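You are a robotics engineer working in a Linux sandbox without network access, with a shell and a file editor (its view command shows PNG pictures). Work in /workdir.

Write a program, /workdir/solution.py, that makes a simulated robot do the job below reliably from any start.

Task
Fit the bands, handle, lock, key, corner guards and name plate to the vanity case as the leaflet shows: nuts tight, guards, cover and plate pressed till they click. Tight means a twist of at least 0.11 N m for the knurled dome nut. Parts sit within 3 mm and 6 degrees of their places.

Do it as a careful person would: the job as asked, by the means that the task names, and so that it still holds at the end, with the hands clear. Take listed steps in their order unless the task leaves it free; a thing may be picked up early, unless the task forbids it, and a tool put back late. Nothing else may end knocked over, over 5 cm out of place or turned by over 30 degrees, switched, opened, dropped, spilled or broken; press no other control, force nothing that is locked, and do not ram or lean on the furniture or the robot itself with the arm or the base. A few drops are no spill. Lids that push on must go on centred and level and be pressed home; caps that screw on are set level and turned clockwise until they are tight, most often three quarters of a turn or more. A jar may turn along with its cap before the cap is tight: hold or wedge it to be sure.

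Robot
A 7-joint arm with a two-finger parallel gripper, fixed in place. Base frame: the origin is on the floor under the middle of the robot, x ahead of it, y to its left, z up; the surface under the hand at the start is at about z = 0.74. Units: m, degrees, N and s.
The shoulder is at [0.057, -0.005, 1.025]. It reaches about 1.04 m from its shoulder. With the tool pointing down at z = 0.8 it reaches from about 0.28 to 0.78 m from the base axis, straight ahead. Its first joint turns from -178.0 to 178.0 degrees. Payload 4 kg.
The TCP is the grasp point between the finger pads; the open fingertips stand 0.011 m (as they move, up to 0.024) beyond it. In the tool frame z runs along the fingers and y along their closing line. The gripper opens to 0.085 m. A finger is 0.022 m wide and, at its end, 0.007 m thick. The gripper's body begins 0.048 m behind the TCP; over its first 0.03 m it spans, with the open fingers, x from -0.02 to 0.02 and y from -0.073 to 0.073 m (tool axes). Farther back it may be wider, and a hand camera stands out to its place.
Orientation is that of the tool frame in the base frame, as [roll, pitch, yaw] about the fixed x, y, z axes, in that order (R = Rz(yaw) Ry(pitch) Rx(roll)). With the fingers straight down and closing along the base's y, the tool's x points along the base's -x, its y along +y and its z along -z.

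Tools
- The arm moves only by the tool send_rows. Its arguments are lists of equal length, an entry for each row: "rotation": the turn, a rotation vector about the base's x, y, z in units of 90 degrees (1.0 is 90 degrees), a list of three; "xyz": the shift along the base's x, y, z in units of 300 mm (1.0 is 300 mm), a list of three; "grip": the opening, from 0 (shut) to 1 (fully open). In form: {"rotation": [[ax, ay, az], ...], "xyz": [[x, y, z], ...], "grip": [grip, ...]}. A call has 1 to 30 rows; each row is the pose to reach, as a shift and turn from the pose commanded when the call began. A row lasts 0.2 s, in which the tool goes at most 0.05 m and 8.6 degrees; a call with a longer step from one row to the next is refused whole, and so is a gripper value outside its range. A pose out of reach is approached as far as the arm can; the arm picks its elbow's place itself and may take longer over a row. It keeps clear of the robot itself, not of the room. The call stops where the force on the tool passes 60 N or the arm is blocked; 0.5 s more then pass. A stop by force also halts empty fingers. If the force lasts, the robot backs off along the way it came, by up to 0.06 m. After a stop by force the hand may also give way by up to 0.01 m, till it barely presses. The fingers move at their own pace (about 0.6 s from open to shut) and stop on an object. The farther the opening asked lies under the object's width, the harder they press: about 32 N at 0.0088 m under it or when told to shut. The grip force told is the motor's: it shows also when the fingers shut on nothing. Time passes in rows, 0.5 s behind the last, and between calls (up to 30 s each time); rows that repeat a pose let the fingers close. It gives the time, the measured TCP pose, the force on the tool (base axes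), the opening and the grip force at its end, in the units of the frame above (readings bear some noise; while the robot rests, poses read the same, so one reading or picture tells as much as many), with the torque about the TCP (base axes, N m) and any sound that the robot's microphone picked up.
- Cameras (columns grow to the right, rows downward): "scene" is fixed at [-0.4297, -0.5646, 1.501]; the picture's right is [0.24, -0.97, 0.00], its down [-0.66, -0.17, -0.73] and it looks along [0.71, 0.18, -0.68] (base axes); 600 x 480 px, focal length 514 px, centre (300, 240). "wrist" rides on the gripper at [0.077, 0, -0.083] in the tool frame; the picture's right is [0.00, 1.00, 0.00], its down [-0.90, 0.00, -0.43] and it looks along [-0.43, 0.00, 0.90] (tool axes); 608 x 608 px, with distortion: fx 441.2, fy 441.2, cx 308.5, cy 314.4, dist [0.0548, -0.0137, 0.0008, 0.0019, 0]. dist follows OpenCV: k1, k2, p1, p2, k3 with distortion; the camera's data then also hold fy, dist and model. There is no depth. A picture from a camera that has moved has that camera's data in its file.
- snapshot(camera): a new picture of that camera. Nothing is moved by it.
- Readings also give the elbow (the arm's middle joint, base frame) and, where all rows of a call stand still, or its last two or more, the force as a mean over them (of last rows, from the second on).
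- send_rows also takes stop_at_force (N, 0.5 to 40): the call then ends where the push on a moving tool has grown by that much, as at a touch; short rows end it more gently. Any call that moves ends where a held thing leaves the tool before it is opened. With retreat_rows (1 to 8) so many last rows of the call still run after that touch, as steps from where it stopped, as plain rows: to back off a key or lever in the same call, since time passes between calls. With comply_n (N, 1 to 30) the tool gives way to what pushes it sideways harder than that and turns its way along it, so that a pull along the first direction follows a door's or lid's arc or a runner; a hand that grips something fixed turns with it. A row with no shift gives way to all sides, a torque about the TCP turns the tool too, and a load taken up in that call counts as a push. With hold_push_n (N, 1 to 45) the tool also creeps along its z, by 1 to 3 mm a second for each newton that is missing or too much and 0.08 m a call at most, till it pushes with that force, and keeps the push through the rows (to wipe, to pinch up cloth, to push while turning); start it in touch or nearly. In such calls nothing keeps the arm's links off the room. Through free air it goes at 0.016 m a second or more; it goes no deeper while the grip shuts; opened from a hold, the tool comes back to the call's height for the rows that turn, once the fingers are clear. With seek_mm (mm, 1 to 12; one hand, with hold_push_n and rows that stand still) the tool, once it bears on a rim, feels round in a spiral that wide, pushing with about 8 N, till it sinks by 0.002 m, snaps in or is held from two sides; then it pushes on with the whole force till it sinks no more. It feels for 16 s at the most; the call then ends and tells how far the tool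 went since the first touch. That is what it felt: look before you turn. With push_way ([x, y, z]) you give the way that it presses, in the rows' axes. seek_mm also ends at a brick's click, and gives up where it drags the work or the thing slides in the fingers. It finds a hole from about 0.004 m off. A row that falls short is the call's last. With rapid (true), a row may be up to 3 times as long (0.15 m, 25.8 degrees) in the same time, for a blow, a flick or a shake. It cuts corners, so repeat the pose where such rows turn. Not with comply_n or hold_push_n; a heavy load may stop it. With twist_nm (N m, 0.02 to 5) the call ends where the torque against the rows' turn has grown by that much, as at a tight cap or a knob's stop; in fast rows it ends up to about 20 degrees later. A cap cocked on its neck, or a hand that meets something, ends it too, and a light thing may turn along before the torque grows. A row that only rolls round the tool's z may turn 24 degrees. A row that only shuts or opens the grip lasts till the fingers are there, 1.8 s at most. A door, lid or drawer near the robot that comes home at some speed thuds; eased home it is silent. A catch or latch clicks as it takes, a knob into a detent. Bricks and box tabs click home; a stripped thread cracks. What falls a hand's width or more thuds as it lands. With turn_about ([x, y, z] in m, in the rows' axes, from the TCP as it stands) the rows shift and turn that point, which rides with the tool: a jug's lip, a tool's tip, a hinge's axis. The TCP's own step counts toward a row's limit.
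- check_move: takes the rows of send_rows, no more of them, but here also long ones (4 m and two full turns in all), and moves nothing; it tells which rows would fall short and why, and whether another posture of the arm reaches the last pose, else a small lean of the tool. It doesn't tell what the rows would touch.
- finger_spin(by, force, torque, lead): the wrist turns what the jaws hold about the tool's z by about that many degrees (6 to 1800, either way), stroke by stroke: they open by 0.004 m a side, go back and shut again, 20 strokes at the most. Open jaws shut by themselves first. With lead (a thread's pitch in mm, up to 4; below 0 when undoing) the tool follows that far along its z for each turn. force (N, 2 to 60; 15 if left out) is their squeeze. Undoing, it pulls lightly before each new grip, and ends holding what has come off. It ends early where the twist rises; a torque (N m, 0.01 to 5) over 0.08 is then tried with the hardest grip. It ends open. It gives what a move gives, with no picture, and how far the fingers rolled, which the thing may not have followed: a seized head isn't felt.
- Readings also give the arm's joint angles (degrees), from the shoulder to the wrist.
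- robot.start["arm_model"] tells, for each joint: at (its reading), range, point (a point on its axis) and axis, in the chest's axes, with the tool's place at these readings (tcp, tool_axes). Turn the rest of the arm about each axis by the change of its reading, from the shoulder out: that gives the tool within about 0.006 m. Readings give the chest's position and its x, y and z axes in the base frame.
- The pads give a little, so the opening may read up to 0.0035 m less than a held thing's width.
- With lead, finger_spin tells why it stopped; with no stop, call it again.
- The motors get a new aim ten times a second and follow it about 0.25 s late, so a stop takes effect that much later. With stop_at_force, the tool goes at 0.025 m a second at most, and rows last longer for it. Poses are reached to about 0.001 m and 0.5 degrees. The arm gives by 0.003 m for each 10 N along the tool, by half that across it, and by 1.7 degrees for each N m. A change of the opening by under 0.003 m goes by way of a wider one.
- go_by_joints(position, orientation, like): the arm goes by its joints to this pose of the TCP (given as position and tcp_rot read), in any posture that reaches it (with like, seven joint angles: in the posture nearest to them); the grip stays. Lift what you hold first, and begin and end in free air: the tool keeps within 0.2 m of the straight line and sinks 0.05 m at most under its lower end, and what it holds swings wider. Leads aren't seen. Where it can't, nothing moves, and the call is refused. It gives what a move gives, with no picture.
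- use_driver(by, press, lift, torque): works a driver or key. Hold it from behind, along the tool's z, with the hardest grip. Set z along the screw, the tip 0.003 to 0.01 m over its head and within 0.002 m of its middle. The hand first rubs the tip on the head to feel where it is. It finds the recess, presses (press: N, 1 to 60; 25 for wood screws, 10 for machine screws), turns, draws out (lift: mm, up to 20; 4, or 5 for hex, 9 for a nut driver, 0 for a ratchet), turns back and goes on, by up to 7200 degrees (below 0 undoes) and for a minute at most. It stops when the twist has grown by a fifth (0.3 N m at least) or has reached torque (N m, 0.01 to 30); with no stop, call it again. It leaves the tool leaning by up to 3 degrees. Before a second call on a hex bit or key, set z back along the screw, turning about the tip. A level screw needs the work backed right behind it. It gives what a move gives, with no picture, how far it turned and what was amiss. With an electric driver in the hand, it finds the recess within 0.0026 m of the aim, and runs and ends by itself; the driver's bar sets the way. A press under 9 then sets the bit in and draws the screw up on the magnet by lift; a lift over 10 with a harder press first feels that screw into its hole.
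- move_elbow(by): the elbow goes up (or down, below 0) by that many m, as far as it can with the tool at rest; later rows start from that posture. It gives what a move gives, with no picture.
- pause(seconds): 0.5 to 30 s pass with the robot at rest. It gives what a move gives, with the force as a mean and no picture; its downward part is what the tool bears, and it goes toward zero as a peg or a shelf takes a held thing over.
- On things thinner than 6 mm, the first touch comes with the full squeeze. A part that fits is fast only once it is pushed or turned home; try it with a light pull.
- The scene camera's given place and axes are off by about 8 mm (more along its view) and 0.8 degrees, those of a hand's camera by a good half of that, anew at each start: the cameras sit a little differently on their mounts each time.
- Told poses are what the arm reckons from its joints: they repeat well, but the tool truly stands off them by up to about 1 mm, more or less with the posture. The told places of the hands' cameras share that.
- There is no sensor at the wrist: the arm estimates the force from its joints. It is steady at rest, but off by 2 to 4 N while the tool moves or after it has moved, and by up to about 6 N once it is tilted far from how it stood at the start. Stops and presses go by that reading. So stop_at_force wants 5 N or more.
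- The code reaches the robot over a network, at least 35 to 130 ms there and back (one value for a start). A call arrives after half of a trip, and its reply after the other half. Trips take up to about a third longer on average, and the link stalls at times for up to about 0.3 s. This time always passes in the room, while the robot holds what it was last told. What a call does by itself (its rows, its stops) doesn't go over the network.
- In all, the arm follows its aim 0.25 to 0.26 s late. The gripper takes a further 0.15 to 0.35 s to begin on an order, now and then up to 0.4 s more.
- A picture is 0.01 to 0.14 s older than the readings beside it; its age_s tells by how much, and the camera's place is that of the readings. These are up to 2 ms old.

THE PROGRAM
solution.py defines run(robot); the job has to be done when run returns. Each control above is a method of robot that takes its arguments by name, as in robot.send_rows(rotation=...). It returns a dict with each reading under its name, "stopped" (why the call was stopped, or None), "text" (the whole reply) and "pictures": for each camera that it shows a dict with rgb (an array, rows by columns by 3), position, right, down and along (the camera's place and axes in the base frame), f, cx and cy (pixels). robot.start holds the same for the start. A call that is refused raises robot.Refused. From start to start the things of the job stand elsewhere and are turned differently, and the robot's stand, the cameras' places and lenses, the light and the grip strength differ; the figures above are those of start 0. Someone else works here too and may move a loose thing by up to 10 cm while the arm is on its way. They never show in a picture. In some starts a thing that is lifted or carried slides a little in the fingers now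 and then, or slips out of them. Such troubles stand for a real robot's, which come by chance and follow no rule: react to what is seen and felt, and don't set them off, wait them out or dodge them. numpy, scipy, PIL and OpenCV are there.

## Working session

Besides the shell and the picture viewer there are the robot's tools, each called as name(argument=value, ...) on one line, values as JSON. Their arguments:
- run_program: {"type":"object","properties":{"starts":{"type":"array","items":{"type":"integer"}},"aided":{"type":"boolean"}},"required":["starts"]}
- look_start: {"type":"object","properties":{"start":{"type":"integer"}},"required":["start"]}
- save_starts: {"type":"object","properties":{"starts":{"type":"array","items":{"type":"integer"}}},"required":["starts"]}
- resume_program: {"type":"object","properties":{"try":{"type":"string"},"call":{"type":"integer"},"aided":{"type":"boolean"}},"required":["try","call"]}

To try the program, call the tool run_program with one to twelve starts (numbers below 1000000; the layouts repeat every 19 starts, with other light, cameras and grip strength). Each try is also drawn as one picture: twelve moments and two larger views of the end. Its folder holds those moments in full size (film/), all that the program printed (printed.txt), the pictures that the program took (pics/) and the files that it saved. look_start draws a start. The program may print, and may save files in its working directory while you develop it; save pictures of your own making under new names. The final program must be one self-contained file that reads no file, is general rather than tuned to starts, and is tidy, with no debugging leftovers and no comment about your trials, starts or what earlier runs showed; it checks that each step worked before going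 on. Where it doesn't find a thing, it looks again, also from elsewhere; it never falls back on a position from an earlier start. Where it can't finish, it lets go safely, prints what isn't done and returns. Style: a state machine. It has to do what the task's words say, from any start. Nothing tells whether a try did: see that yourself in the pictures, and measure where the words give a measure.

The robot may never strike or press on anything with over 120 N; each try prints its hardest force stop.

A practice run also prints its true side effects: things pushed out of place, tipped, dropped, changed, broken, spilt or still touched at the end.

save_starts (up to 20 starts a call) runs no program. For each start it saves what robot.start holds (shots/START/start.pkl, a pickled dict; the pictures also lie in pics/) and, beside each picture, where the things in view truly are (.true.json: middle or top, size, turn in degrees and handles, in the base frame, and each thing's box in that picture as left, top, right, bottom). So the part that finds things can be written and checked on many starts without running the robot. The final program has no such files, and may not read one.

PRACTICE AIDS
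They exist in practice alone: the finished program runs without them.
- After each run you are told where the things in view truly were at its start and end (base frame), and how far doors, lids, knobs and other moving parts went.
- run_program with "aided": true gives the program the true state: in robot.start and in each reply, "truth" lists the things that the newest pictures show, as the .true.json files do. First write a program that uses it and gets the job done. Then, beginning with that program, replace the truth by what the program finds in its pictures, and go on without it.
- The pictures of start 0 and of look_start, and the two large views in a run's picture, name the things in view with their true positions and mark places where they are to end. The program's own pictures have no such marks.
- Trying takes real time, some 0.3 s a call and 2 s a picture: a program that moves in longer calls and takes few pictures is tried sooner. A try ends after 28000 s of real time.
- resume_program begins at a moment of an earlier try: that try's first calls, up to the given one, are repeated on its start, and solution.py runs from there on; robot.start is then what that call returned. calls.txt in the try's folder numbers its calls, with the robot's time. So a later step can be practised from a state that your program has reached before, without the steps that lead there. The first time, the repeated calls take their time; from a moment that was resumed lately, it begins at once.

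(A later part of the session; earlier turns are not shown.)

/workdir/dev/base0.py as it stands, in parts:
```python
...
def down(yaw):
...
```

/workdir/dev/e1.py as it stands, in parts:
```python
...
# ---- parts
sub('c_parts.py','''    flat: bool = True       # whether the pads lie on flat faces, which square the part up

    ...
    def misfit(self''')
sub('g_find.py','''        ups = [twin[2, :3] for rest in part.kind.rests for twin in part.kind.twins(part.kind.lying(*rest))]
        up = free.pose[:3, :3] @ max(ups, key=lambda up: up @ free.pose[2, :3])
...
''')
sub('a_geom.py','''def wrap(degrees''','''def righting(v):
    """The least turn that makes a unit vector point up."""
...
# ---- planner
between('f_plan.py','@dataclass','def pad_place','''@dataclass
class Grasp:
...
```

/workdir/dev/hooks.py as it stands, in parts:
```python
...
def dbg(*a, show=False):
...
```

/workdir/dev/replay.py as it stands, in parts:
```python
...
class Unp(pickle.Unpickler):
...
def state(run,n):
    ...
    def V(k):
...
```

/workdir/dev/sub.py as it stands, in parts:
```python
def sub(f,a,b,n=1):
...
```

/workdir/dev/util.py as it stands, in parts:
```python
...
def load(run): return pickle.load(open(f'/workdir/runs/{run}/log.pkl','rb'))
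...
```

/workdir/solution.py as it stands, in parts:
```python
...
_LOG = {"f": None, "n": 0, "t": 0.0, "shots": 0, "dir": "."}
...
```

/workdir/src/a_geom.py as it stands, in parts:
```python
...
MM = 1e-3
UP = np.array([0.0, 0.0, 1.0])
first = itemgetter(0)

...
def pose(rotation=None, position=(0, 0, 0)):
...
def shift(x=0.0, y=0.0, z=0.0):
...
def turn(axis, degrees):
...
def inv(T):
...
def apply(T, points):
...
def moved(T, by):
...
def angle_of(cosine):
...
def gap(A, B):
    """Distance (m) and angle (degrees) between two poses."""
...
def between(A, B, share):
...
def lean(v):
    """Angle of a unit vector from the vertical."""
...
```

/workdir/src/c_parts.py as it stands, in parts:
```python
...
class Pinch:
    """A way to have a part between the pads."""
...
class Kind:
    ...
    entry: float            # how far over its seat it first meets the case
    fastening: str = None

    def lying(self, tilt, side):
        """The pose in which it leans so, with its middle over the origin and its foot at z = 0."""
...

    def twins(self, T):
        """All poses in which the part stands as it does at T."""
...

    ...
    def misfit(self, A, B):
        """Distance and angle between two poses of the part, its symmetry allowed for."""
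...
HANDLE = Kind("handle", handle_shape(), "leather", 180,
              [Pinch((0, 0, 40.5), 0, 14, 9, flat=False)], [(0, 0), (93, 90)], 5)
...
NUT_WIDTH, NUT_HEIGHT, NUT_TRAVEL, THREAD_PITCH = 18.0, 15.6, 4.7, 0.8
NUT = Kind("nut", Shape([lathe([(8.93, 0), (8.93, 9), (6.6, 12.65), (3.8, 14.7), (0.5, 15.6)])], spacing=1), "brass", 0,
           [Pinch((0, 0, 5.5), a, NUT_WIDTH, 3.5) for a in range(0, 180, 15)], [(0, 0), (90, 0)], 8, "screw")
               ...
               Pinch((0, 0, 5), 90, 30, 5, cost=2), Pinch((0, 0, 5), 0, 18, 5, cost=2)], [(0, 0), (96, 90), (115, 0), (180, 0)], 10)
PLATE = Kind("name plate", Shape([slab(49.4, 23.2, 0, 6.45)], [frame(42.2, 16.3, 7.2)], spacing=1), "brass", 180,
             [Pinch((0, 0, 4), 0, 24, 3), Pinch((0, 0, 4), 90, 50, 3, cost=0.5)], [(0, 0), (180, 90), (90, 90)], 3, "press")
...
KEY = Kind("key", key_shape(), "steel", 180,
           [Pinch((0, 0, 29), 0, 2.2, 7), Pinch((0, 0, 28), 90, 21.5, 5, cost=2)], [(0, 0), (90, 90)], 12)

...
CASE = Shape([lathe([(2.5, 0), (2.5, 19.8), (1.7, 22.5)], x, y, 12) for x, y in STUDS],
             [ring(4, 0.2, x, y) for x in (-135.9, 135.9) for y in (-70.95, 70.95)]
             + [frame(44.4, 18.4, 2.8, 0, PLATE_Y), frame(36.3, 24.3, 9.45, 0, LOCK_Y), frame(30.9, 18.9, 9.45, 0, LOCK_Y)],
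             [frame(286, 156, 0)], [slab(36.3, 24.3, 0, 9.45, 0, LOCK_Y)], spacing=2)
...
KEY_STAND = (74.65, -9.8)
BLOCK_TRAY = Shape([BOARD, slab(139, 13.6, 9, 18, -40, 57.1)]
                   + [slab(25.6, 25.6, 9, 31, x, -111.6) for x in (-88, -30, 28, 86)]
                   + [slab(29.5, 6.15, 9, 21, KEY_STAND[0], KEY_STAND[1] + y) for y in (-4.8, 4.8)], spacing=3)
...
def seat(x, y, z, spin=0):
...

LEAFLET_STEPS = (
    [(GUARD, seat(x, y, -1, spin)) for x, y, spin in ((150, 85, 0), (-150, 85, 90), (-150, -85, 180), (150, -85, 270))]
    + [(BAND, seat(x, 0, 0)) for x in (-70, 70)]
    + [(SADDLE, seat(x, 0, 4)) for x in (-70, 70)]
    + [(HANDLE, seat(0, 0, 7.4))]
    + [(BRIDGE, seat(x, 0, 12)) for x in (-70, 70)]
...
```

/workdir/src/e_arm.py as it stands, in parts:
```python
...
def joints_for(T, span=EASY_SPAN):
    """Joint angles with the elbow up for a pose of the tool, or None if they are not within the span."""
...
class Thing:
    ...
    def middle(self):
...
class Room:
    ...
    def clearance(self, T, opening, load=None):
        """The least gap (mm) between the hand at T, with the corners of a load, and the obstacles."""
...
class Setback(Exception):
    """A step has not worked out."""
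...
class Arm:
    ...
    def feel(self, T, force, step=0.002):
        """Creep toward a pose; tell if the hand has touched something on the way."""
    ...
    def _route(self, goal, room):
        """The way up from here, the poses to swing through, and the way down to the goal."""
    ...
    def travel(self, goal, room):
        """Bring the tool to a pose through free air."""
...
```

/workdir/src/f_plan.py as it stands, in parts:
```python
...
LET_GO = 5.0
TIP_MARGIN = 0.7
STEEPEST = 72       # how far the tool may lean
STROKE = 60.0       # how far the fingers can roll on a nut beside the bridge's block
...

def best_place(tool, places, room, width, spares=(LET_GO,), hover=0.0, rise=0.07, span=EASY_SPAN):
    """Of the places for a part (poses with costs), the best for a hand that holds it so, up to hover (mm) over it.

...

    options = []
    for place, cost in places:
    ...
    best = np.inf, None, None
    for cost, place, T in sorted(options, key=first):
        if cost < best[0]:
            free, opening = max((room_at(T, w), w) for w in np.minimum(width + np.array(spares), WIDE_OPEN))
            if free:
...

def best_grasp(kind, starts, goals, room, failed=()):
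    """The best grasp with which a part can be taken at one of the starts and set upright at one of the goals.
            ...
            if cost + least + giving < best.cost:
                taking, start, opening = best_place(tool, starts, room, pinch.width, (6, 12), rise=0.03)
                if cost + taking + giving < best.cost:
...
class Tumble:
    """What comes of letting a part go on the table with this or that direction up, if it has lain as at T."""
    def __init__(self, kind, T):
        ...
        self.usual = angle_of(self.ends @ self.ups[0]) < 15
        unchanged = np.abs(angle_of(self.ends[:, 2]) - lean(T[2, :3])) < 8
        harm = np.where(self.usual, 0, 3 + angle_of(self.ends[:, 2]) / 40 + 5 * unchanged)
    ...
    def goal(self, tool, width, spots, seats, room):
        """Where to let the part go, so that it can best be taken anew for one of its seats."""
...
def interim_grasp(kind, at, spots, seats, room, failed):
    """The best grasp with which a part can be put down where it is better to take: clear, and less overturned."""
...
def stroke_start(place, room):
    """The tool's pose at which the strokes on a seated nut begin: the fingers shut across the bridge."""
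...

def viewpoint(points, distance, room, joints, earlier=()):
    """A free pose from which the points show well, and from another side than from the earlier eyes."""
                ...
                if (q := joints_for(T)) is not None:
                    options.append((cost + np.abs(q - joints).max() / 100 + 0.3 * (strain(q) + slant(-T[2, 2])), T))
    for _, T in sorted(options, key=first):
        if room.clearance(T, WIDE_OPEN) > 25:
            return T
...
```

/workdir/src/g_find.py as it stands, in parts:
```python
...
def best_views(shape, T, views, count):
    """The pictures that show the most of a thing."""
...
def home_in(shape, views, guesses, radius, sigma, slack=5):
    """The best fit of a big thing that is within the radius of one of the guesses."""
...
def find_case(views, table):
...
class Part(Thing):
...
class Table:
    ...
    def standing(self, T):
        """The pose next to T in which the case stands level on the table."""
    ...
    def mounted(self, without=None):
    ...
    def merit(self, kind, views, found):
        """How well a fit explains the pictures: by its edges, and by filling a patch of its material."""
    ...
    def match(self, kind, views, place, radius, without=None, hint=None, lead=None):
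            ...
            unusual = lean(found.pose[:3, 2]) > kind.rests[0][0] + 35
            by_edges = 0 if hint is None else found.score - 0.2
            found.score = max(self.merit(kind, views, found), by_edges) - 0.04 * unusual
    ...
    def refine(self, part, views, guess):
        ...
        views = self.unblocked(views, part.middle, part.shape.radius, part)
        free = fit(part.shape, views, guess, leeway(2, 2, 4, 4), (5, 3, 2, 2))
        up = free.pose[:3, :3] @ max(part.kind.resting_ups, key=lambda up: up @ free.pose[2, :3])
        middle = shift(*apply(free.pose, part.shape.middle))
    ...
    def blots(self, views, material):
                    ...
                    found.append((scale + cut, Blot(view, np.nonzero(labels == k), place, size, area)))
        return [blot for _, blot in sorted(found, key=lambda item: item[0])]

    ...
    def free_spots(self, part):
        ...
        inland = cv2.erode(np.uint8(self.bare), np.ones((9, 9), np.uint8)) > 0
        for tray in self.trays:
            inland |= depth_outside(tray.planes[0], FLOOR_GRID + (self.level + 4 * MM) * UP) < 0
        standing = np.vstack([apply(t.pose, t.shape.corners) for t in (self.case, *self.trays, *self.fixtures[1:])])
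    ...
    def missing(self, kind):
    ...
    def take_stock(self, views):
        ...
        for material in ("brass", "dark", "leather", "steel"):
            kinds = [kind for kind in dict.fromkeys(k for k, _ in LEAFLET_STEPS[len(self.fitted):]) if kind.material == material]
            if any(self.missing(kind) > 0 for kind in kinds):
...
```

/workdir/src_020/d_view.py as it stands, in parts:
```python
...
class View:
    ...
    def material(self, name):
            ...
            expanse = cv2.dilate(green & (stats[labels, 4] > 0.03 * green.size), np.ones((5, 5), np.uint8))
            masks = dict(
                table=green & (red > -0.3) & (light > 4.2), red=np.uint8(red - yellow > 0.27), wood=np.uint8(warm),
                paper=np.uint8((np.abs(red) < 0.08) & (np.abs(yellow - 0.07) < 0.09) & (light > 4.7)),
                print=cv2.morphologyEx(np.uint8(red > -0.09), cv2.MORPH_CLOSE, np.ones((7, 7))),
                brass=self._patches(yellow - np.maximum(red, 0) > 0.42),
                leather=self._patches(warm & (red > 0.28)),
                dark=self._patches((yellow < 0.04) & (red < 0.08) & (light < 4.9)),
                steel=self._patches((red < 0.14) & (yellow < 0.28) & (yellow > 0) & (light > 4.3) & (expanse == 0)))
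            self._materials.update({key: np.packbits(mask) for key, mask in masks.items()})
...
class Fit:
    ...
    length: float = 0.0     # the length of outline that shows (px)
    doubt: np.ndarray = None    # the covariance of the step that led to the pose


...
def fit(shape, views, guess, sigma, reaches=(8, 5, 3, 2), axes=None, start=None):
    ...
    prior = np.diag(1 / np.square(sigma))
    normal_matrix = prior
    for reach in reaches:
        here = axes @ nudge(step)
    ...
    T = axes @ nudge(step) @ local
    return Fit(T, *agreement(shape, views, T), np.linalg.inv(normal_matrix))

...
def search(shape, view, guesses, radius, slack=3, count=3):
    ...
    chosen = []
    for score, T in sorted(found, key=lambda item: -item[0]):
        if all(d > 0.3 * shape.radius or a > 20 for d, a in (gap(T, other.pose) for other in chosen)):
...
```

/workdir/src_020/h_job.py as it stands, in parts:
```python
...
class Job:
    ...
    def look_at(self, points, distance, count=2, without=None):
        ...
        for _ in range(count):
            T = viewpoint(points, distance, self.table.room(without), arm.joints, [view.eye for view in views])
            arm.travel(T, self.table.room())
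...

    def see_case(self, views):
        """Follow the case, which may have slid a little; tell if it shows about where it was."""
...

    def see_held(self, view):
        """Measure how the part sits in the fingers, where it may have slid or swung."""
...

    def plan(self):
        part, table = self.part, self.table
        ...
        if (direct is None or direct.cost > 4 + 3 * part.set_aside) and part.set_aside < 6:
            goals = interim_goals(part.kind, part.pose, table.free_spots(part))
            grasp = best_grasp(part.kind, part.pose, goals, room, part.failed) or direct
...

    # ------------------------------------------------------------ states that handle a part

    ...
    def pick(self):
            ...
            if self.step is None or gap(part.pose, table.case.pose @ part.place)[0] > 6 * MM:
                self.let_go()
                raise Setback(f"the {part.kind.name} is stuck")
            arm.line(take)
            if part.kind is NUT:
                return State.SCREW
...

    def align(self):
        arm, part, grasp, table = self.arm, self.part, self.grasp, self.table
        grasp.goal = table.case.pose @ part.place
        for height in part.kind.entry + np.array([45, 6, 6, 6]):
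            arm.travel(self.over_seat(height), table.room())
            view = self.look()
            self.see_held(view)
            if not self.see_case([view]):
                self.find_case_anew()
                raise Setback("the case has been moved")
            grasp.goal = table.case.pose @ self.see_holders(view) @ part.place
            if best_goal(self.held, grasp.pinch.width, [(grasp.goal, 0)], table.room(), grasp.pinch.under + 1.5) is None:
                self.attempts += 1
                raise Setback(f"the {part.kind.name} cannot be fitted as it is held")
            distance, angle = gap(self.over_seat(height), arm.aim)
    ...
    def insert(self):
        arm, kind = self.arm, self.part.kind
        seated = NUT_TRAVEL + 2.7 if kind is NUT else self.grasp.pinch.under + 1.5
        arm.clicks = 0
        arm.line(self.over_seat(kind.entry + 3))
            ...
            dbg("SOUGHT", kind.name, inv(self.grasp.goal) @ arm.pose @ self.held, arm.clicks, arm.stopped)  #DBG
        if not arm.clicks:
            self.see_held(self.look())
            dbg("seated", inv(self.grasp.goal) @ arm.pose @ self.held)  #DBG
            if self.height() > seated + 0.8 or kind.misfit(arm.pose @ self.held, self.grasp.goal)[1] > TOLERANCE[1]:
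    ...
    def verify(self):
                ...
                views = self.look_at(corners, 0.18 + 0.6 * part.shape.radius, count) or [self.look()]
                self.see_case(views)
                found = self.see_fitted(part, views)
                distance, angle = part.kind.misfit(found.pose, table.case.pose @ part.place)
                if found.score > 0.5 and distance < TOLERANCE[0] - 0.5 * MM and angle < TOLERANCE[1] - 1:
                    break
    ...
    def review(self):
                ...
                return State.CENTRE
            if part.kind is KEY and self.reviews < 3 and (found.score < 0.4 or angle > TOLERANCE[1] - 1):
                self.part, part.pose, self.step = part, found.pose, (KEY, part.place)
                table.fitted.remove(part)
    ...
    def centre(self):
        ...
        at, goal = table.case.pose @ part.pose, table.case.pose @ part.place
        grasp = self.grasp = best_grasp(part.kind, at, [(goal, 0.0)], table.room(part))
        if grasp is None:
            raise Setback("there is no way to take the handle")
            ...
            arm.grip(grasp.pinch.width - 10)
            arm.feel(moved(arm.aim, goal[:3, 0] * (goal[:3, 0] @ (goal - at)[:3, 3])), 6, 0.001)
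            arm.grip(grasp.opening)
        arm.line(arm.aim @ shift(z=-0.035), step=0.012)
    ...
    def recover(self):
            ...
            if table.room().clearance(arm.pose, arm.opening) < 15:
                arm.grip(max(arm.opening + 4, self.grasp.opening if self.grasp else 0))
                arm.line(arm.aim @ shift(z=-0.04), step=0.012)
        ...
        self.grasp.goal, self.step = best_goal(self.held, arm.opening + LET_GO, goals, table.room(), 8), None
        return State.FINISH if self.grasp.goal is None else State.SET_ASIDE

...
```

```bash
cd /workdir && cat > dev/t25.py <<'E'
from replay import *
import re
for s in (0,1,2,3,4,9,10,13):
    job=state(f'020_start{s}',36); t=job.table; tr=[x for x in t.trays if x.shape is BLOCK_TRAY][0]
    dbg(s,len(t.loose),[k.name for k in dict.fromkeys(k for k,_ in LEAFLET_STEPS) if t.missing(k)],*[(p.kind.name,p.score,inv(tr.pose)@p.pose) for p in t.loose if p.kind in (PLATE,KEY)])
D={}
for f in glob.glob('/workdir/runs/020*/log.txt'):
    for l in open(f):
        m=re.search(r'== (\w+) (.*)',l)
        if m: st=m.groups()
        m=re.search(r' case Fit\(([\d.]+) (\d+)',l)
        if m: D.setdefault(st,[]).append((float(m[1]),int(m[2])))
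for k,v in sorted(D.items()):
    v=np.array(v); print(k,len(v),np.sort(v[:,0])[:4],np.sort(v[:,1])[:8].astype(int),int(np.median(v[:,1])))
E
./py dev/t25.py
```

```text
0 0s 0 18 (name plate) (key 0.883 [75.01 -9.87 8.46 | -1.8 -0.3 -0.7])
0 0s 1 18 (name plate) (key 0.891 [75.04 -10.56 8.92 | -3.2 -0.2 0.3])
0 0s 2 19 () (name plate 0.871 [-39.1 57.7 16.7 y179.9 t1.8]) (key 1.037 [74.89 -9.59 8.66 | -1.2 0.2 0.1])
0 0s 3 17 (lock barrel name plate) (key 0.933 [74.54 -9.98 8.71 | -2.2 0.5 0.4])
0 0s 4 18 (name plate) (key 0.895 [75.33 -11.33 8.93 | -3.5 0.3 0.1])
0 0s 9 19 () (name plate 0.913 [-39.9 57.2 17.8 y180.0 t1.4]) (key 1.026 [75.24 -9.67 9.04 | -1.4 0.1 -0.2])
0 0s 10 19 () (name plate 0.880 [-40.1 57.5 17.7 y-180.0 t1.5]) (key 0.885 [75.06 -9.34 9.02 | 1.8 -0.3 1.5])
0 0s 13 19 () (name plate 0.871 [-40.0 57.0 17.9 y179.8 t0.7]) (key 0.935 [75.12 -10.61 8.84 | -2.9 -0.4 0.3])
('ALIGN', 'band') 16 [0.85 0.89 0.89 0.91] [ 927  958  990 1014 1017 1102 1112 1166] 1169
('ALIGN', 'bridge') 16 [0.8  0.85 0.85 0.86] [ 604  606  756  796  927 1054 1809 1831] 1854
('ALIGN', 'corner guard') 58 [0.   0.   0.   0.77] [  0   0   0 147 155 179 193 197] 875
('ALIGN', 'handle') 10 [0.89 0.91 0.91 0.92] [1434 1437 1439 1478 1569 1645 1658 1703] 1607
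('ALIGN', 'key') 8 [0.88 0.9  0.93 0.94] [317 335 367 390 418 514 551 569] 404
('ALIGN', 'lock barrel') 8 [0.85 0.88 0.91 0.93] [ 558  692  777  792 1140 1178 1187 1241] 966
('ALIGN', 'lock cover') 8 [0.76 0.86 0.87 0.88] [417 417 417 437 683 687 740 849] 560
('ALIGN', 'name plate') 8 [0.87 0.88 0.88 0.89] [223 232 568 661 713 736 964 966] 687
('ALIGN', 'nut') 35 [0.87 0.88 0.88 0.88] [ 686  714  793  933 1034 1083 1111 1122] 1233
('ALIGN', 'saddle') 21 [0.85 0.86 0.86 0.89] [ 907  919  958  993 1011 1013 1037 1131] 1263
('REVIEW', '()') 6 [0.73 0.82 0.84 0.88] [2253 2255 2359 2398 2402 2540] 2378
('SURVEY', 'corner guard') 8 [0.62 0.63 0.64 0.7 ] [3422 3592 3674 3942 3978 4081 4109 4120] 3960
('VERIFY', 'band') 8 [0.76 0.76 0.77 0.79] [1405 1422 1445 1477 1488 1640 1666 1993] 1482
('VERIFY', 'bridge') 8 [0.83 0.88 0.88 0.9 ] [ 723  929  947 2007 2062 2068 2114 2141] 2034
('VERIFY', 'corner guard') 25 [0.65 0.65 0.67 0.7 ] [443 481 522 558 786 820 832 868] 935
('VERIFY', 'handle') 6 [0.83 0.92 0.92 0.93] [1510 1563 1566 1589 1590 3413] 1577
('VERIFY', 'key') 5 [0.88 0.9  0.94 0.95] [ 329  380  427  460 1309] 427
('VERIFY', 'lock barrel') 4 [0.82 0.84 0.9  0.9 ] [ 967 1015 1020 1134] 1017
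('VERIFY', 'lock cover') 4 [0.33 0.35 0.37 0.37] [763 788 808 808] 798
('VERIFY', 'name plate') 4 [0.63 0.63 0.73 0.75] [664 690 809 813] 749
('VERIFY', 'nut') 16 [0.86 0.86 0.87 0.88] [ 822  893  945 1209 1229 1235 1293 1426] 1428
('VERIFY', 'saddle') 8 [0.89 0.89 0.89 0.91] [1199 1204 1215 1245 1252 1421 1436 1689] 1248
```

```bash
cd /workdir && cat > dev/t26.py <<'E'
from replay import *
ims=[]
for s in (0,1,3,4,2):
    job=state(f'020_start{s}',36); t=job.table; tr=[x for x in t.trays if x.shape is BLOCK_TRAY][0]; T=tr.pose@seat(-40,57.1,18)
    vs=best_views(PLATE.shape,T,[job.V(k) for k in job.shots if k<36],2)
    f=fit(PLATE.shape,vs,T,leeway(1.5,.5,2,2),(4,3,2)); dbg(s,f,t.merit(PLATE,vs,f), t.match(PLATE,vs,T[:3,3],0.015), [(np.round((b.place-T[:3,3])*1000),int(b.area),round(b.size,3)) for b in t.blots(vs,'brass') if np.linalg.norm(b.place-T[:3,3])<.04])
    v=vs[0]; c=v.project(T[:3,3]); M=np.array([[2.5,0,100-2.5*c[0]],[0,2.5,100-2.5*c[1]]])
    ims.append(np.vstack([cv2.warpAffine(v.rgb,M,(200,200)),cv2.warpAffine(np.dstack([v.material('brass')*255]*3),M,(200,200))]))
Image.fromarray(np.hstack(ims)).save('/workdir/pics/a.png')
E
./py dev/t26.py
```

```text
0 0s 0 Fit(0.78 642 [163.7 -623.6 758.4 y-134.7 t2.4]) 0.024 Fit(0.02 643 [163.9 -623.7 758.5 y45.4 t4.0]) ()
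0 0s 1 Fit(0.82 629 [197.7 -586.4 758.6 y-135.0 t2.0]) 0.094 Fit(0.09 629 [197.7 -586.5 758.6 y45.0 t2.5]) (([13. 12. -3.] 152 0.027))
0 0s 3 Fit(0.80 652 [503.7 -224.2 758.7 y-90.2 t1.5]) 0.834 Fit(0.84 652 [503.7 -224.2 758.8 y89.9 t1.9]) (([ 1. 18. -3.] 180 0.030) ([-1.  4. -3.] 1874 0.085))
0 0s 4 Fit(0.85 622 [150.7 -622.1 757.5 y-132.2 t0.8]) 0.229 Fit(0.23 622 [150.6 -622.2 757.3 y47.9 t0.9]) (([11.  6. -3.] 417 0.049))
0 0s 2 Fit(0.89 622 [250.4 -483.1 757.3 y-133.1 t1.1]) 0.913 Fit(0.91 622 [250.1 -483.2 757.0 y46.9 t1.5]) ()
```

View /workdir/pics/a.png

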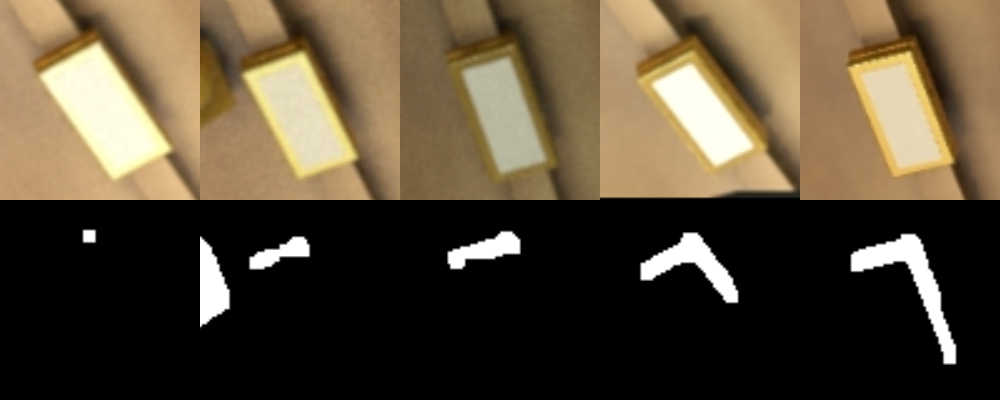

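```bash
cd /workdir && cat > dev/e2.py <<'E'
from sub import *
sub('a_geom.py','first = itemgetter(0)','cost_of = itemgetter(0)')
sub('f_plan.py','key=first','key=cost_of',0)
sub('d_view.py','key=lambda item: -item[0]','key=lambda item: -item[0]')
sub('g_find.py','sorted(found, key=lambda item: item[0])','sorted(found, key=cost_of)')
sub('f_plan.py','np.abs(angle_of(self.ends[:, 2]) - lean(T[2, :3])) < 8','angle_of(self.ends[:, 2]) > lean(T[2, :3]) - 20')
sub('f_plan.py','''TIP_MARGIN = 0.7
''','''TAKING = {6: 3, 12: 6}      # how much wider than a part the fingers may be, and the most room round them that counts
GIVING = {LET_GO: 6}
TIP_MARGIN = 0.7
''')
between('f_plan.py','def best_place','    options = []','''def best_place(tool, places, room, width, spares=GIVING, hover=0.0, rise=0.07, span=EASY_SPAN):
    """Of the places for a part (poses with costs), the best for a hand that has it so, up to hover (mm) over it.

    Gives the cost, the pose and the opening of the fingers.
    """
    def room_at(T, opening):
        gaps = []
        for back in (0, 0.012, 0.03):
            gaps.append(room.clearance(T @ shift(z=-back), opening) if min(gaps, default=1) > 0.3 else 0)
        return min(gaps[1:]) if min(gaps) > 0.3 else 0

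    openings = [(min(width + spare, WIDE_OPEN), ample) for spare, ample in spares.items()]
''')
sub('f_plan.py','max((room_at(T, w), w) for w in np.minimum(width + np.array(spares), WIDE_OPEN))','max((min(room_at(T, w), ample), w) for w, ample in openings)')
sub('f_plan.py','(6, 12), rise','TAKING, rise',0)
# plate
sub('d_view.py','''            masks = dict(
''','''            brass = yellow - np.maximum(red, 0) > 0.42
            pale = (red < 0.14) & (yellow < 0.28) & (yellow > 0) & (light > 4.3) & (expanse == 0)
            masks = dict(
''')
sub('d_view.py','brass=self._patches(yellow - np.maximum(red, 0) > 0.42),','brass=self._patches(brass), label=self._patches((yellow - np.maximum(red, 0) > 0.33) | pale | (light > 5.45)),')
sub('d_view.py','steel=self._patches((red < 0.14) & (yellow < 0.28) & (yellow > 0) & (light > 4.3) & (expanse == 0)))','steel=self._patches(pale))')
sub('c_parts.py','[frame(42.2, 16.3, 7.2)], spacing=1), "brass"','[frame(42.2, 16.3, 7.2)], spacing=1), "label"')
sub('c_parts.py','Pinch((0, 0, 28), 90, 21.5, 5, cost=2)','Pinch((0, 0, 28), 90, 21.5, 5, cost=2, under=3)')
sub('c_parts.py','''LEAFLET_STEPS = (''','''TRAY_SEATS = {KEY: seat(*KEY_STAND, 9), PLATE: seat(-40, 57.1, 18)}     # on the tray with the blocks
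LEAFLET_STEPS = (''')
between('g_find.py','        for tray in self.trays:\n            if tray.shape is BLOCK_TRAY','            kinds = [kind','''        for tray, (kind, place) in itertools.product(self.trays, TRAY_SEATS.items()):
            if tray.shape is BLOCK_TRAY and self.missing(kind) > 0:
                found = fit(kind.shape, [view.screened(tray.planes) for view in views], tray.pose @ place,
                            leeway(1.5, 0.5, 2, 2), (4, 3, 2))
                if found.score + kind.faintness > RECOGNISED and found.length > 40:
                    self.admit(Part(kind.shape, found.pose, kind, found.score + kind.faintness))
        for material in ("brass", "dark", "leather", "steel", "label"):
''')
sub('c_parts.py','''    fastening: str = None
''','''    fastening: str = None
    faintness: float = 0.0  # by how much its outline shows worse than that of other parts
''')
sub('c_parts.py','[(0, 0), (90, 90)], 12)','[(0, 0), (90, 90)], 12, faintness=0.2)')
sub('g_find.py','by_edges = 0 if hint is None else found.score - 0.2','by_edges = 0 if hint is None else found.score + kind.faintness - 0.2')
sub('g_find.py','''        free = fit(part.shape, views, guess, leeway(2, 2, 4, 4), (5, 3, 2, 2))
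''','''        guesses = [guess @ shift(y=y * MM) for y in ((0, -2, 2) if part.kind is KEY else (0,))]
        free = max((fit(part.shape, views, T, leeway(2, 2, 4, 4), (5, 3, 2, 2)) for T in guesses), key=lambda f: f.score)
''')
# ---- job
between('h_job.py','    def see_case','    def see_held','''    def see_case(self, views, part=None):
        """Follow the case, which may have slid a little; tell if it shows about where it was."""
        table = self.table
        things = [thing for thing in table.mounted() + table.loose if thing.middle[2] > table.case.pose[2, 3] - 0.01]
        things += [part] if part else []
        if self.held is not None:
            things.append(Thing(self.part.shape, views[-1].tool @ self.held))
        views = [view.screened([planes for thing in things for planes in thing.planes]) for view in views]
        guess = table.standing(table.case.pose)
        found = fit(CASE, views, guess, leeway(0.7, 0.25, 0.05, 0.2))
        if found.score < 0.7 and found.length > 300:
            guesses = [guess @ turn("z", a) for a in (0, -1, 1, -2, 2, -4, 4)]
            slid = home_in(CASE, views, guesses, 0.02, leeway(3, 0.25, 0.05, 1))
            found = slid if slid.score > found.score + 0.05 and slid.length > 300 else found
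        dbg("case", found, inv(table.case.pose) @ found.pose)  #DBG
        seen = found.length > 100 and found.score > (0.5 if found.length > 300 else 0.7)
        if seen:
            table.case.pose = found.pose
        return seen

    def check_case(self):
        """Step back to see the whole case, and find it anew if it has been moved."""
        table = self.table
        for distance in (0.27, 0.42, 0.27):
            views = self.look_at(apply(table.case.pose, CASE.corners), distance, 1)
            if distance > 0.4:
                found = find_case(views, table.level)
                dbg("CASE ANEW", found)  #DBG
                if found.score > 0.25:
                    table.case.pose = table.standing(found.pose)
            elif self.see_case(views):
                return
        raise Setback("the case is not to be seen")

''')
between('h_job.py','    def plan(self)','    # ------------------------------------------------------------ states that handle','''    def seats(self):
        """The poses, with costs, at which the part may be fitted."""
        return [(T, 0.0) for kind, place in self.todo if kind is self.part.kind
                for T in kind.twins(self.table.case.pose @ place)]

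    def plan(self):
        part, table = self.part, self.table
        case, room = table.case.pose, table.room(part)
        grasp = direct = best_grasp(part.kind, [(part.pose, 0.0)], self.seats(), room, part.failed)
        if direct.cost > 4 + 3 * part.set_aside and part.set_aside < 8:
            grasp = interim_grasp(part.kind, part.pose, table.free_spots(part), self.seats(), room, part.failed) or direct
        if grasp.goal is None:
            part.score -= 0.3
            raise Setback(f"there is no way to take the {part.kind.name}")
        self.grasp, self.step = grasp, None
        if grasp is direct:
            self.step = min((step for step in self.todo if step[0] is part.kind),
                            key=lambda step: gap(case @ step[1], grasp.goal)[0])
            part.place = inv(case) @ grasp.goal
            if part.kind is NUT:
                start = inv(case) @ stroke_start(case @ self.step[1], room) @ inv(grasp.tool)
                part.place = pose(start[:3, :3], part.place[:3, 3])
        dbg("grasp", part.kind.name, float(grasp.pinch.width), grasp.tool, float(grasp.opening), grasp.cost, direct.cost, self.step and self.step[1], grasp.goal)  #DBG
        return State.PICK

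''')
sub('h_job.py','''        grasp.goal = table.case.pose @ part.place
        for height in part.kind.entry + np.array([45, 6, 6, 6]):
            arm.travel(self.over_seat(height), table.room())
            view = self.look()
            self.see_held(view)
            if not self.see_case([view]):
                self.find_case_anew()
                raise Setback("the case has been moved")
            grasp.goal = table.case.pose @ self.see_holders(view) @ part.place
            if best_goal(self.held, grasp.pinch.width, [(grasp.goal, 0)], table.room(), grasp.pinch.under + 1.5) is None:
                self.attempts += 1
''','''        grasp.goal, checked = table.case.pose @ part.place, False
        for height in part.kind.entry + np.array([45, 6, 6, 6, 6]):
            arm.travel(self.over_seat(height), table.room())
            view = self.look()
            self.see_held(view)
            if not self.see_case([view]) and not checked:
                self.check_case()
                checked = True
            grasp.goal = table.case.pose @ self.see_holders(view) @ part.place
            if best_place(inv(self.held), [(grasp.goal, 0.0)], table.room(), grasp.pinch.width, {0: 6},
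                          self.leeway_up() + 1, 0.0, FULL_SPAN)[1] is None:
                self.attempts += 1
''')
sub('h_job.py','''    def align(self):''','''    def leeway_up(self):
        """How high (mm) over its seat the part may come to a stop and yet be in."""
        kind = self.part.kind
        return NUT_TRAVEL + 3.3 if kind is NUT else 1.5 if kind.fastening else max(1.5, kind.entry / 3)

    def slide_handle(self, at):
        """Slide the handle, which is in the fingers and stands at that pose, to the middle of its saddles."""
        place = self.table.case.pose @ self.part.place
        self.arm.feel(moved(self.arm.aim, -(inv(place) @ at)[0, 3] * place[:3, 0]), 6, 0.001)

    def align(self):''')
sub('h_job.py','''        seated = NUT_TRAVEL + 2.7 if kind is NUT else self.grasp.pinch.under + 1.5
''','''        seated = self.leeway_up()
''')
sub('h_job.py','''        if not arm.clicks:
            self.see_held(self.look())
            dbg("seated"''','''        if not arm.clicks and kind is not NUT:
            self.see_held(self.look())
            dbg("seated"''')
sub('h_job.py','''        self.let_go()
        return State.VERIFY

    def press''','''        if kind is HANDLE:
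            self.slide_handle(arm.pose @ self.held)
        self.let_go()
        return State.VERIFY

    def press''')
sub('h_job.py','''                self.see_case(views)
                found = self.see_fitted(part, views)
                distance, angle = part.kind.misfit(found.pose, table.case.pose @ part.place)
                if found.score''','''                self.see_case(views, part)
                found = self.see_fitted(part, views)
                distance, angle = part.kind.misfit(found.pose, table.case.pose @ part.place)
                if found.score''')
sub('h_job.py','''            distance, angle = part.kind.misfit(found.pose, table.case.pose @ part.place)
            if part.kind is HANDLE and distance > 1.8 * MM and found.score > 0.5 and self.reviews < 3:''','''            off = inv(table.case.pose @ part.place) @ found.pose
            if part.kind is HANDLE and abs(off[0, 3]) > 1.5 * MM and found.score > 0.5 and self.reviews < 3:''')
sub('h_job.py','or angle > TOLERANCE[1] - 1):\n                self.part','or gap(off, np.eye(4))[1] > TOLERANCE[1] - 1):\n                self.part')
sub('h_job.py','''best_grasp(part.kind, at, [(goal, 0.0)], table.room(part))
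        if grasp is None:''','''best_grasp(part.kind, [(at, 0.0)], [(goal, 0.0)], table.room(part))
        if grasp.goal is None:''')
sub('h_job.py','''            arm.feel(moved(arm.aim, goal[:3, 0] * (goal[:3, 0] @ (goal - at)[:3, 3])), 6, 0.001)
''','''            self.slide_handle(at)
''')
between('h_job.py','        goals = interim_goals(','        return State.FINISH if self.grasp.goal','''        tumble = Tumble(self.part.kind, self.part.pose)
        spots = [(place, cost + 3 * (np.linalg.norm(place - self.grasp.goal[:3, 3]) < 0.05))
                 for place, cost in table.free_spots(self.part)]
        self.grasp.goal = tumble.goal(inv(self.held), arm.opening, spots, self.seats(), table.room())
        self.step = None
''')
sub('h_job.py','self.grasp.opening if self.grasp else 0','self.grasp and self.grasp.opening or 0')
E
./py dev/e2.py; sed -i "s/'brass'/'label'/g" dev/t26.py; ./py dev/t26.py | cut -c1-200
cat > dev/t27.py <<'E'
from replay import *
import time
for run,n in (('020_start3',36),('020_start13',143),('020_start9',302)):
    job=state(run,n); arm=job.arm; room=job.table.room()
    dbg(run,job.at,arm.aim,arm.joints,room.clearance(arm.aim,arm.opening,arm.load))
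    part=job.part
    if job.held is None: goal=viewpoint(apply(part.pose,part.shape.corners),0.165+.8*part.shape.radius,job.table.room(part),arm.joints,[(arm.aim@CAMERA_MOUNT)[:3,3]])
    else: goal=job.over_seat(part.kind.entry+45)
    t=time.time()
    try: up,stops,down=arm._route(goal,room); dbg(' goal',goal,joints_for(goal,FULL_SPAN),len(up),up[-1],len(stops),len(down),down[0],time.time()-t)
    except Setback as e: print(e,time.time()-t)
E
./py dev/t27.py
```

```text
0 0s 0 Fit(0.78 642 [163.7 -623.6 758.4 y-134.7 t2.4]) 0.830 Fit(0.83 643 [163.9 -623.7 758.5 y45.4 t4.0]) (([-3. -3. -3.] 1508 0.077) ([ 0. -3. -3.] 1772 0.081))
0 0s 1 Fit(0.82 629 [197.7 -586.4 758.6 y-135.0 t2.0]) 0.860 Fit(0.86 629 [197.7 -586.5 758.6 y45.0 t2.5]) (([-6. -3. -3.] 1660 0.076) ([ 3. -2. -3.] 2290 0.090))
0 0s 3 Fit(0.80 652 [503.7 -224.2 758.7 y-90.2 t1.5]) 0.844 Fit(0.85 652 [503.7 -224.2 758.8 y89.9 t1.9]) (([-0. -6. -3.] 1544 0.070) ([-1.  4. -3.] 1984 0.086))
0 0s 4 Fit(0.85 622 [150.7 -622.1 757.5 y-132.2 t0.8]) 0.879 Fit(0.88 622 [150.6 -622.2 757.3 y47.9 t0.9]) (([-3. -2. -3.] 1743 0.081) ([-0. -3. -3.] 1807 0.082))
0 0s 2 Fit(0.89 622 [250.4 -483.1 757.3 y-133.1 t1.1]) 0.912 Fit(0.91 622 [250.1 -483.2 757.0 y46.9 t1.5]) ()
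0 0s 020_start3 (36 RECOVER) [301.1 24.5 833.8 y-146.8 t156.5] [ 10.9  26.9 -24.3 132.4  40.2  47.2 147.5] 26.975
0 0s  goal [265.4 -92.9 824.6 y29.2 t144.4] [-49.237  35.209   0.    123.353 -22.035  54.815 100.775] 19 [300.5 190.4 928.7 y149.7 t167.7] 1 3 [265.4 -92.9 970.0 y29.2 t144.4] 0.089
0 0s 020_start13 (143 RECOVER) [303.5 -425.6 855.2 y-149.8 t164.5] [-73.8  38.1  -5.8  92.4 -14.9  53.  -71.3] 27.327
0 0s  goal [318.3 -375.6 881.8 y-105.0 t163.5] [-45.99   26.012   0.    109.6    23.217  38.044 -76.564] 3 [303.5 -425.6 910.1 y-149.8 t164.5] 1 3 [318.3 -375.6 910.1 y-105.0 t163.5] 0.034
0 0s 020_start9 (302 RECOVER) [523.1 197.9 917.7 y110.3 t156.0] [47.6 37.8 18.1 83.8 13.8 65.9 71.4] 15.740
0 0s  goal [523.3 198.1 916.6 y110.3 t156.2] [36.905 37.278  0.    83.345 24.583 68.534 62.435] 3 [516.1 217.0 963.3 y110.3 t156.0] 1 3 [516.3 217.0 962.4 y110.3 t156.2] 0.030
```

```bash
cd /workdir && cat > dev/e3.py <<'E'
from sub import *
sub('f_plan.py','def viewpoint(points, distance, room, joints, earlier=()):','def viewpoint(points, distance, room, arm, earlier=()):')
sub('f_plan.py','np.abs(q - joints).max() / 100','np.abs(q - arm.joints).max() / 100')
sub('f_plan.py','if room.clearance(T, WIDE_OPEN) > 25:','if room.clearance(T, WIDE_OPEN, arm.load) > 25:')
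sub('h_job.py','self.table.room(without), arm.joints,','self.table.room(without), arm,')
sub('d_view.py','    doubt: np.ndarray = None    # the covariance of the step that led to the pose\n','')
sub('d_view.py',', np.linalg.inv(normal_matrix))',')')
sub('d_view.py','    normal_matrix = prior\n','')
E
./py dev/e3.py; dev/build.sh dev; python3 -m pyflakes solution.py 2>&1 | head; grep -n "best_goal\|interim_goals\|find_case_anew\|JOINT_LIMITS\|WRIST_REACH" src/*.py
cat > dev/t28.py <<'E'
from t24 import *
# plan for every recorded PLAN state of a run
for run in sys.argv[1:]:
  for n,name,_ in pickle.load(open(f'/workdir/runs/{run}/states.pkl','rb')):
    if name=='PICK':
        job=state(run,n); old=job.grasp; job.part.failed=[]; lib._LOG['print']=False; t=time.time(); job.plan(); g=job.grasp; lib._LOG['print']=True
        dbg(n,job.part.kind.name,float(old.pinch.width),old.tool,'->',float(g.pinch.width),g.tool,'%.1f'%g.cost,job.step is None,'%.1fs'%(time.time()-t))
E
./py dev/t28.py 020_start9 | cut -c6-
```

```text
2257 solution.py
python3.13: No module named pyflakes
38 corner guard 19.000 [-13.8 -13.7 28.1 y-120.0 t180.0] -> 19.000 [-13.8 -13.7 28.1 y-120.0 t180.0] 1.4 False 0.2s
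66 corner guard 19.000 [-13.8 -13.7 28.1 y-150.0 t180.0] -> 19.000 [-13.8 -13.7 28.1 y-150.0 t180.0] 1.2 False 0.1s
91 corner guard 19.000 [-21.5 -27.1 -5.6 y-120.0 t36.0] -> 43.500 [-21.2 -21.2 -8.6 y-135.0 t66.0] 9.7 True 10.5s
105 corner guard 19.000 [-11.5 -15.0 29.5 y150.0 t168.0] -> 19.000 [-11.5 -15.0 29.5 y150.0 t168.0] 2.1 False 1.1s
139 corner guard 19.000 [-24.0 -13.7 28.0 y0.0 t132.0] -> 19.000 [-28.5 -9.8 23.5 y165.0 t114.0] 3.8 True 2.3s
161 corner guard 19.000 [-12.6 -12.6 30.2 y-135.0 t156.0] -> 19.000 [-12.6 -12.6 30.2 y-135.0 t156.0] 3.0 False 0.9s
188 band 28.000 [-0.0 0.0 21.6 y90.0 t180.0] -> 28.000 [-0.0 0.0 21.6 y90.0 t180.0] 0.1 False 0.0s
213 band 28.000 [-0.0 0.0 21.6 y-90.0 t180.0] -> 28.000 [-0.0 0.0 21.6 y-90.0 t180.0] 0.0 False 0.0s
237 saddle 22.000 [-0.0 -2.6 23.4 y-90.0 t168.0] -> 22.000 [-0.0 -2.6 23.4 y-90.0 t168.0] 0.9 False 0.1s
266 saddle 22.000 [-0.0 0.0 22.9 y90.0 t180.0] -> 22.000 [-0.0 0.0 22.9 y90.0 t180.0] 0.3 False 0.0s
291 saddle 22.000 [-0.0 1.6 24.0 y90.0 t156.0] -> 22.000 [-0.0 1.6 24.0 y90.0 t156.0] 2.3 False 0.2s
322 saddle 22.000 [-0.0 0.0 23.9 y90.0 t180.0] -> 22.000 [-0.0 0.0 23.9 y90.0 t180.0] 0.7 False 0.1s
346 handle 14.000 [-4.7 0.0 54.9 y-180.0 t162.0] -> 14.000 [-4.7 0.0 54.9 y-180.0 t162.0] 1.9 False 0.4s
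379 handle 14.000 [0.0 0.0 55.7 y-180.0 t180.0] -> 14.000 [0.0 0.0 55.7 y-180.0 t180.0] 0.0 False 0.0s
401 bridge 19.500 [0.0 0.0 29.0 y0.0 t180.0] -> 19.500 [0.0 0.0 29.0 y0.0 t180.0] 0.0 False 0.0s
429 bridge 19.500 [0.0 0.0 29.0 y0.0 t180.0] -> 19.500 [0.0 0.0 29.0 y0.0 t180.0] 0.8 False 0.1s
457 nut 18.000 [-0.0 4.0 26.1 y90.0 t180.0] -> 18.000 [-2.8 2.8 26.1 y-45.0 t180.0] 0.1 False 0.2s
556 nut 18.000 [0.0 0.0 26.1 y0.0 t180.0] -> 18.000 [0.0 0.0 26.1 y0.0 t180.0] 0.0 False 0.1s
630 nut 18.000 [12.0 0.0 22.7 y-0.0 t156.0] -> 18.000 [17.8 0.0 16.0 y-180.0 t126.0] 2.4 True 1.3s
653 nut 18.000 [0.0 0.0 26.1 y0.0 t180.0] -> 18.000 [0.0 0.0 26.1 y0.0 t180.0] 0.0 False 0.1s
684 nut 18.000 [0.0 0.0 26.1 y0.0 t180.0] -> 18.000 [0.0 0.0 26.1 y0.0 t180.0] 0.0 False 0.1s
756 nut 18.000 [-0.0 0.0 26.1 y-90.0 t180.0] -> 18.000 [-0.0 0.0 26.1 y-90.0 t180.0] 1.3 False 0.7s
830 lock barrel 18.500 [-0.0 0.0 35.1 y-90.0 t180.0] -> 18.500 [-0.0 0.0 35.1 y-90.0 t180.0] 0.3 False 0.1s
856 name plate 50.000 [-0.0 0.0 21.8 y-90.0 t180.0] -> 50.000 [-0.0 0.0 21.8 y-90.0 t180.0] 0.5 False 0.1s
883 lock cover 43.000 [-0.0 0.0 24.9 y90.0 t180.0] -> 43.000 [-0.0 0.0 24.9 y90.0 t180.0] 0.3 False 0.0s
906 key 2.200 [0.0 0.0 46.0 y0.0 t180.0] -> 2.200 [0.0 0.0 46.0 y0.0 t180.0] 0.0 False 0.0s
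```

```bash
cd /workdir && cp -r src src_021
```

```text
(no output)
```

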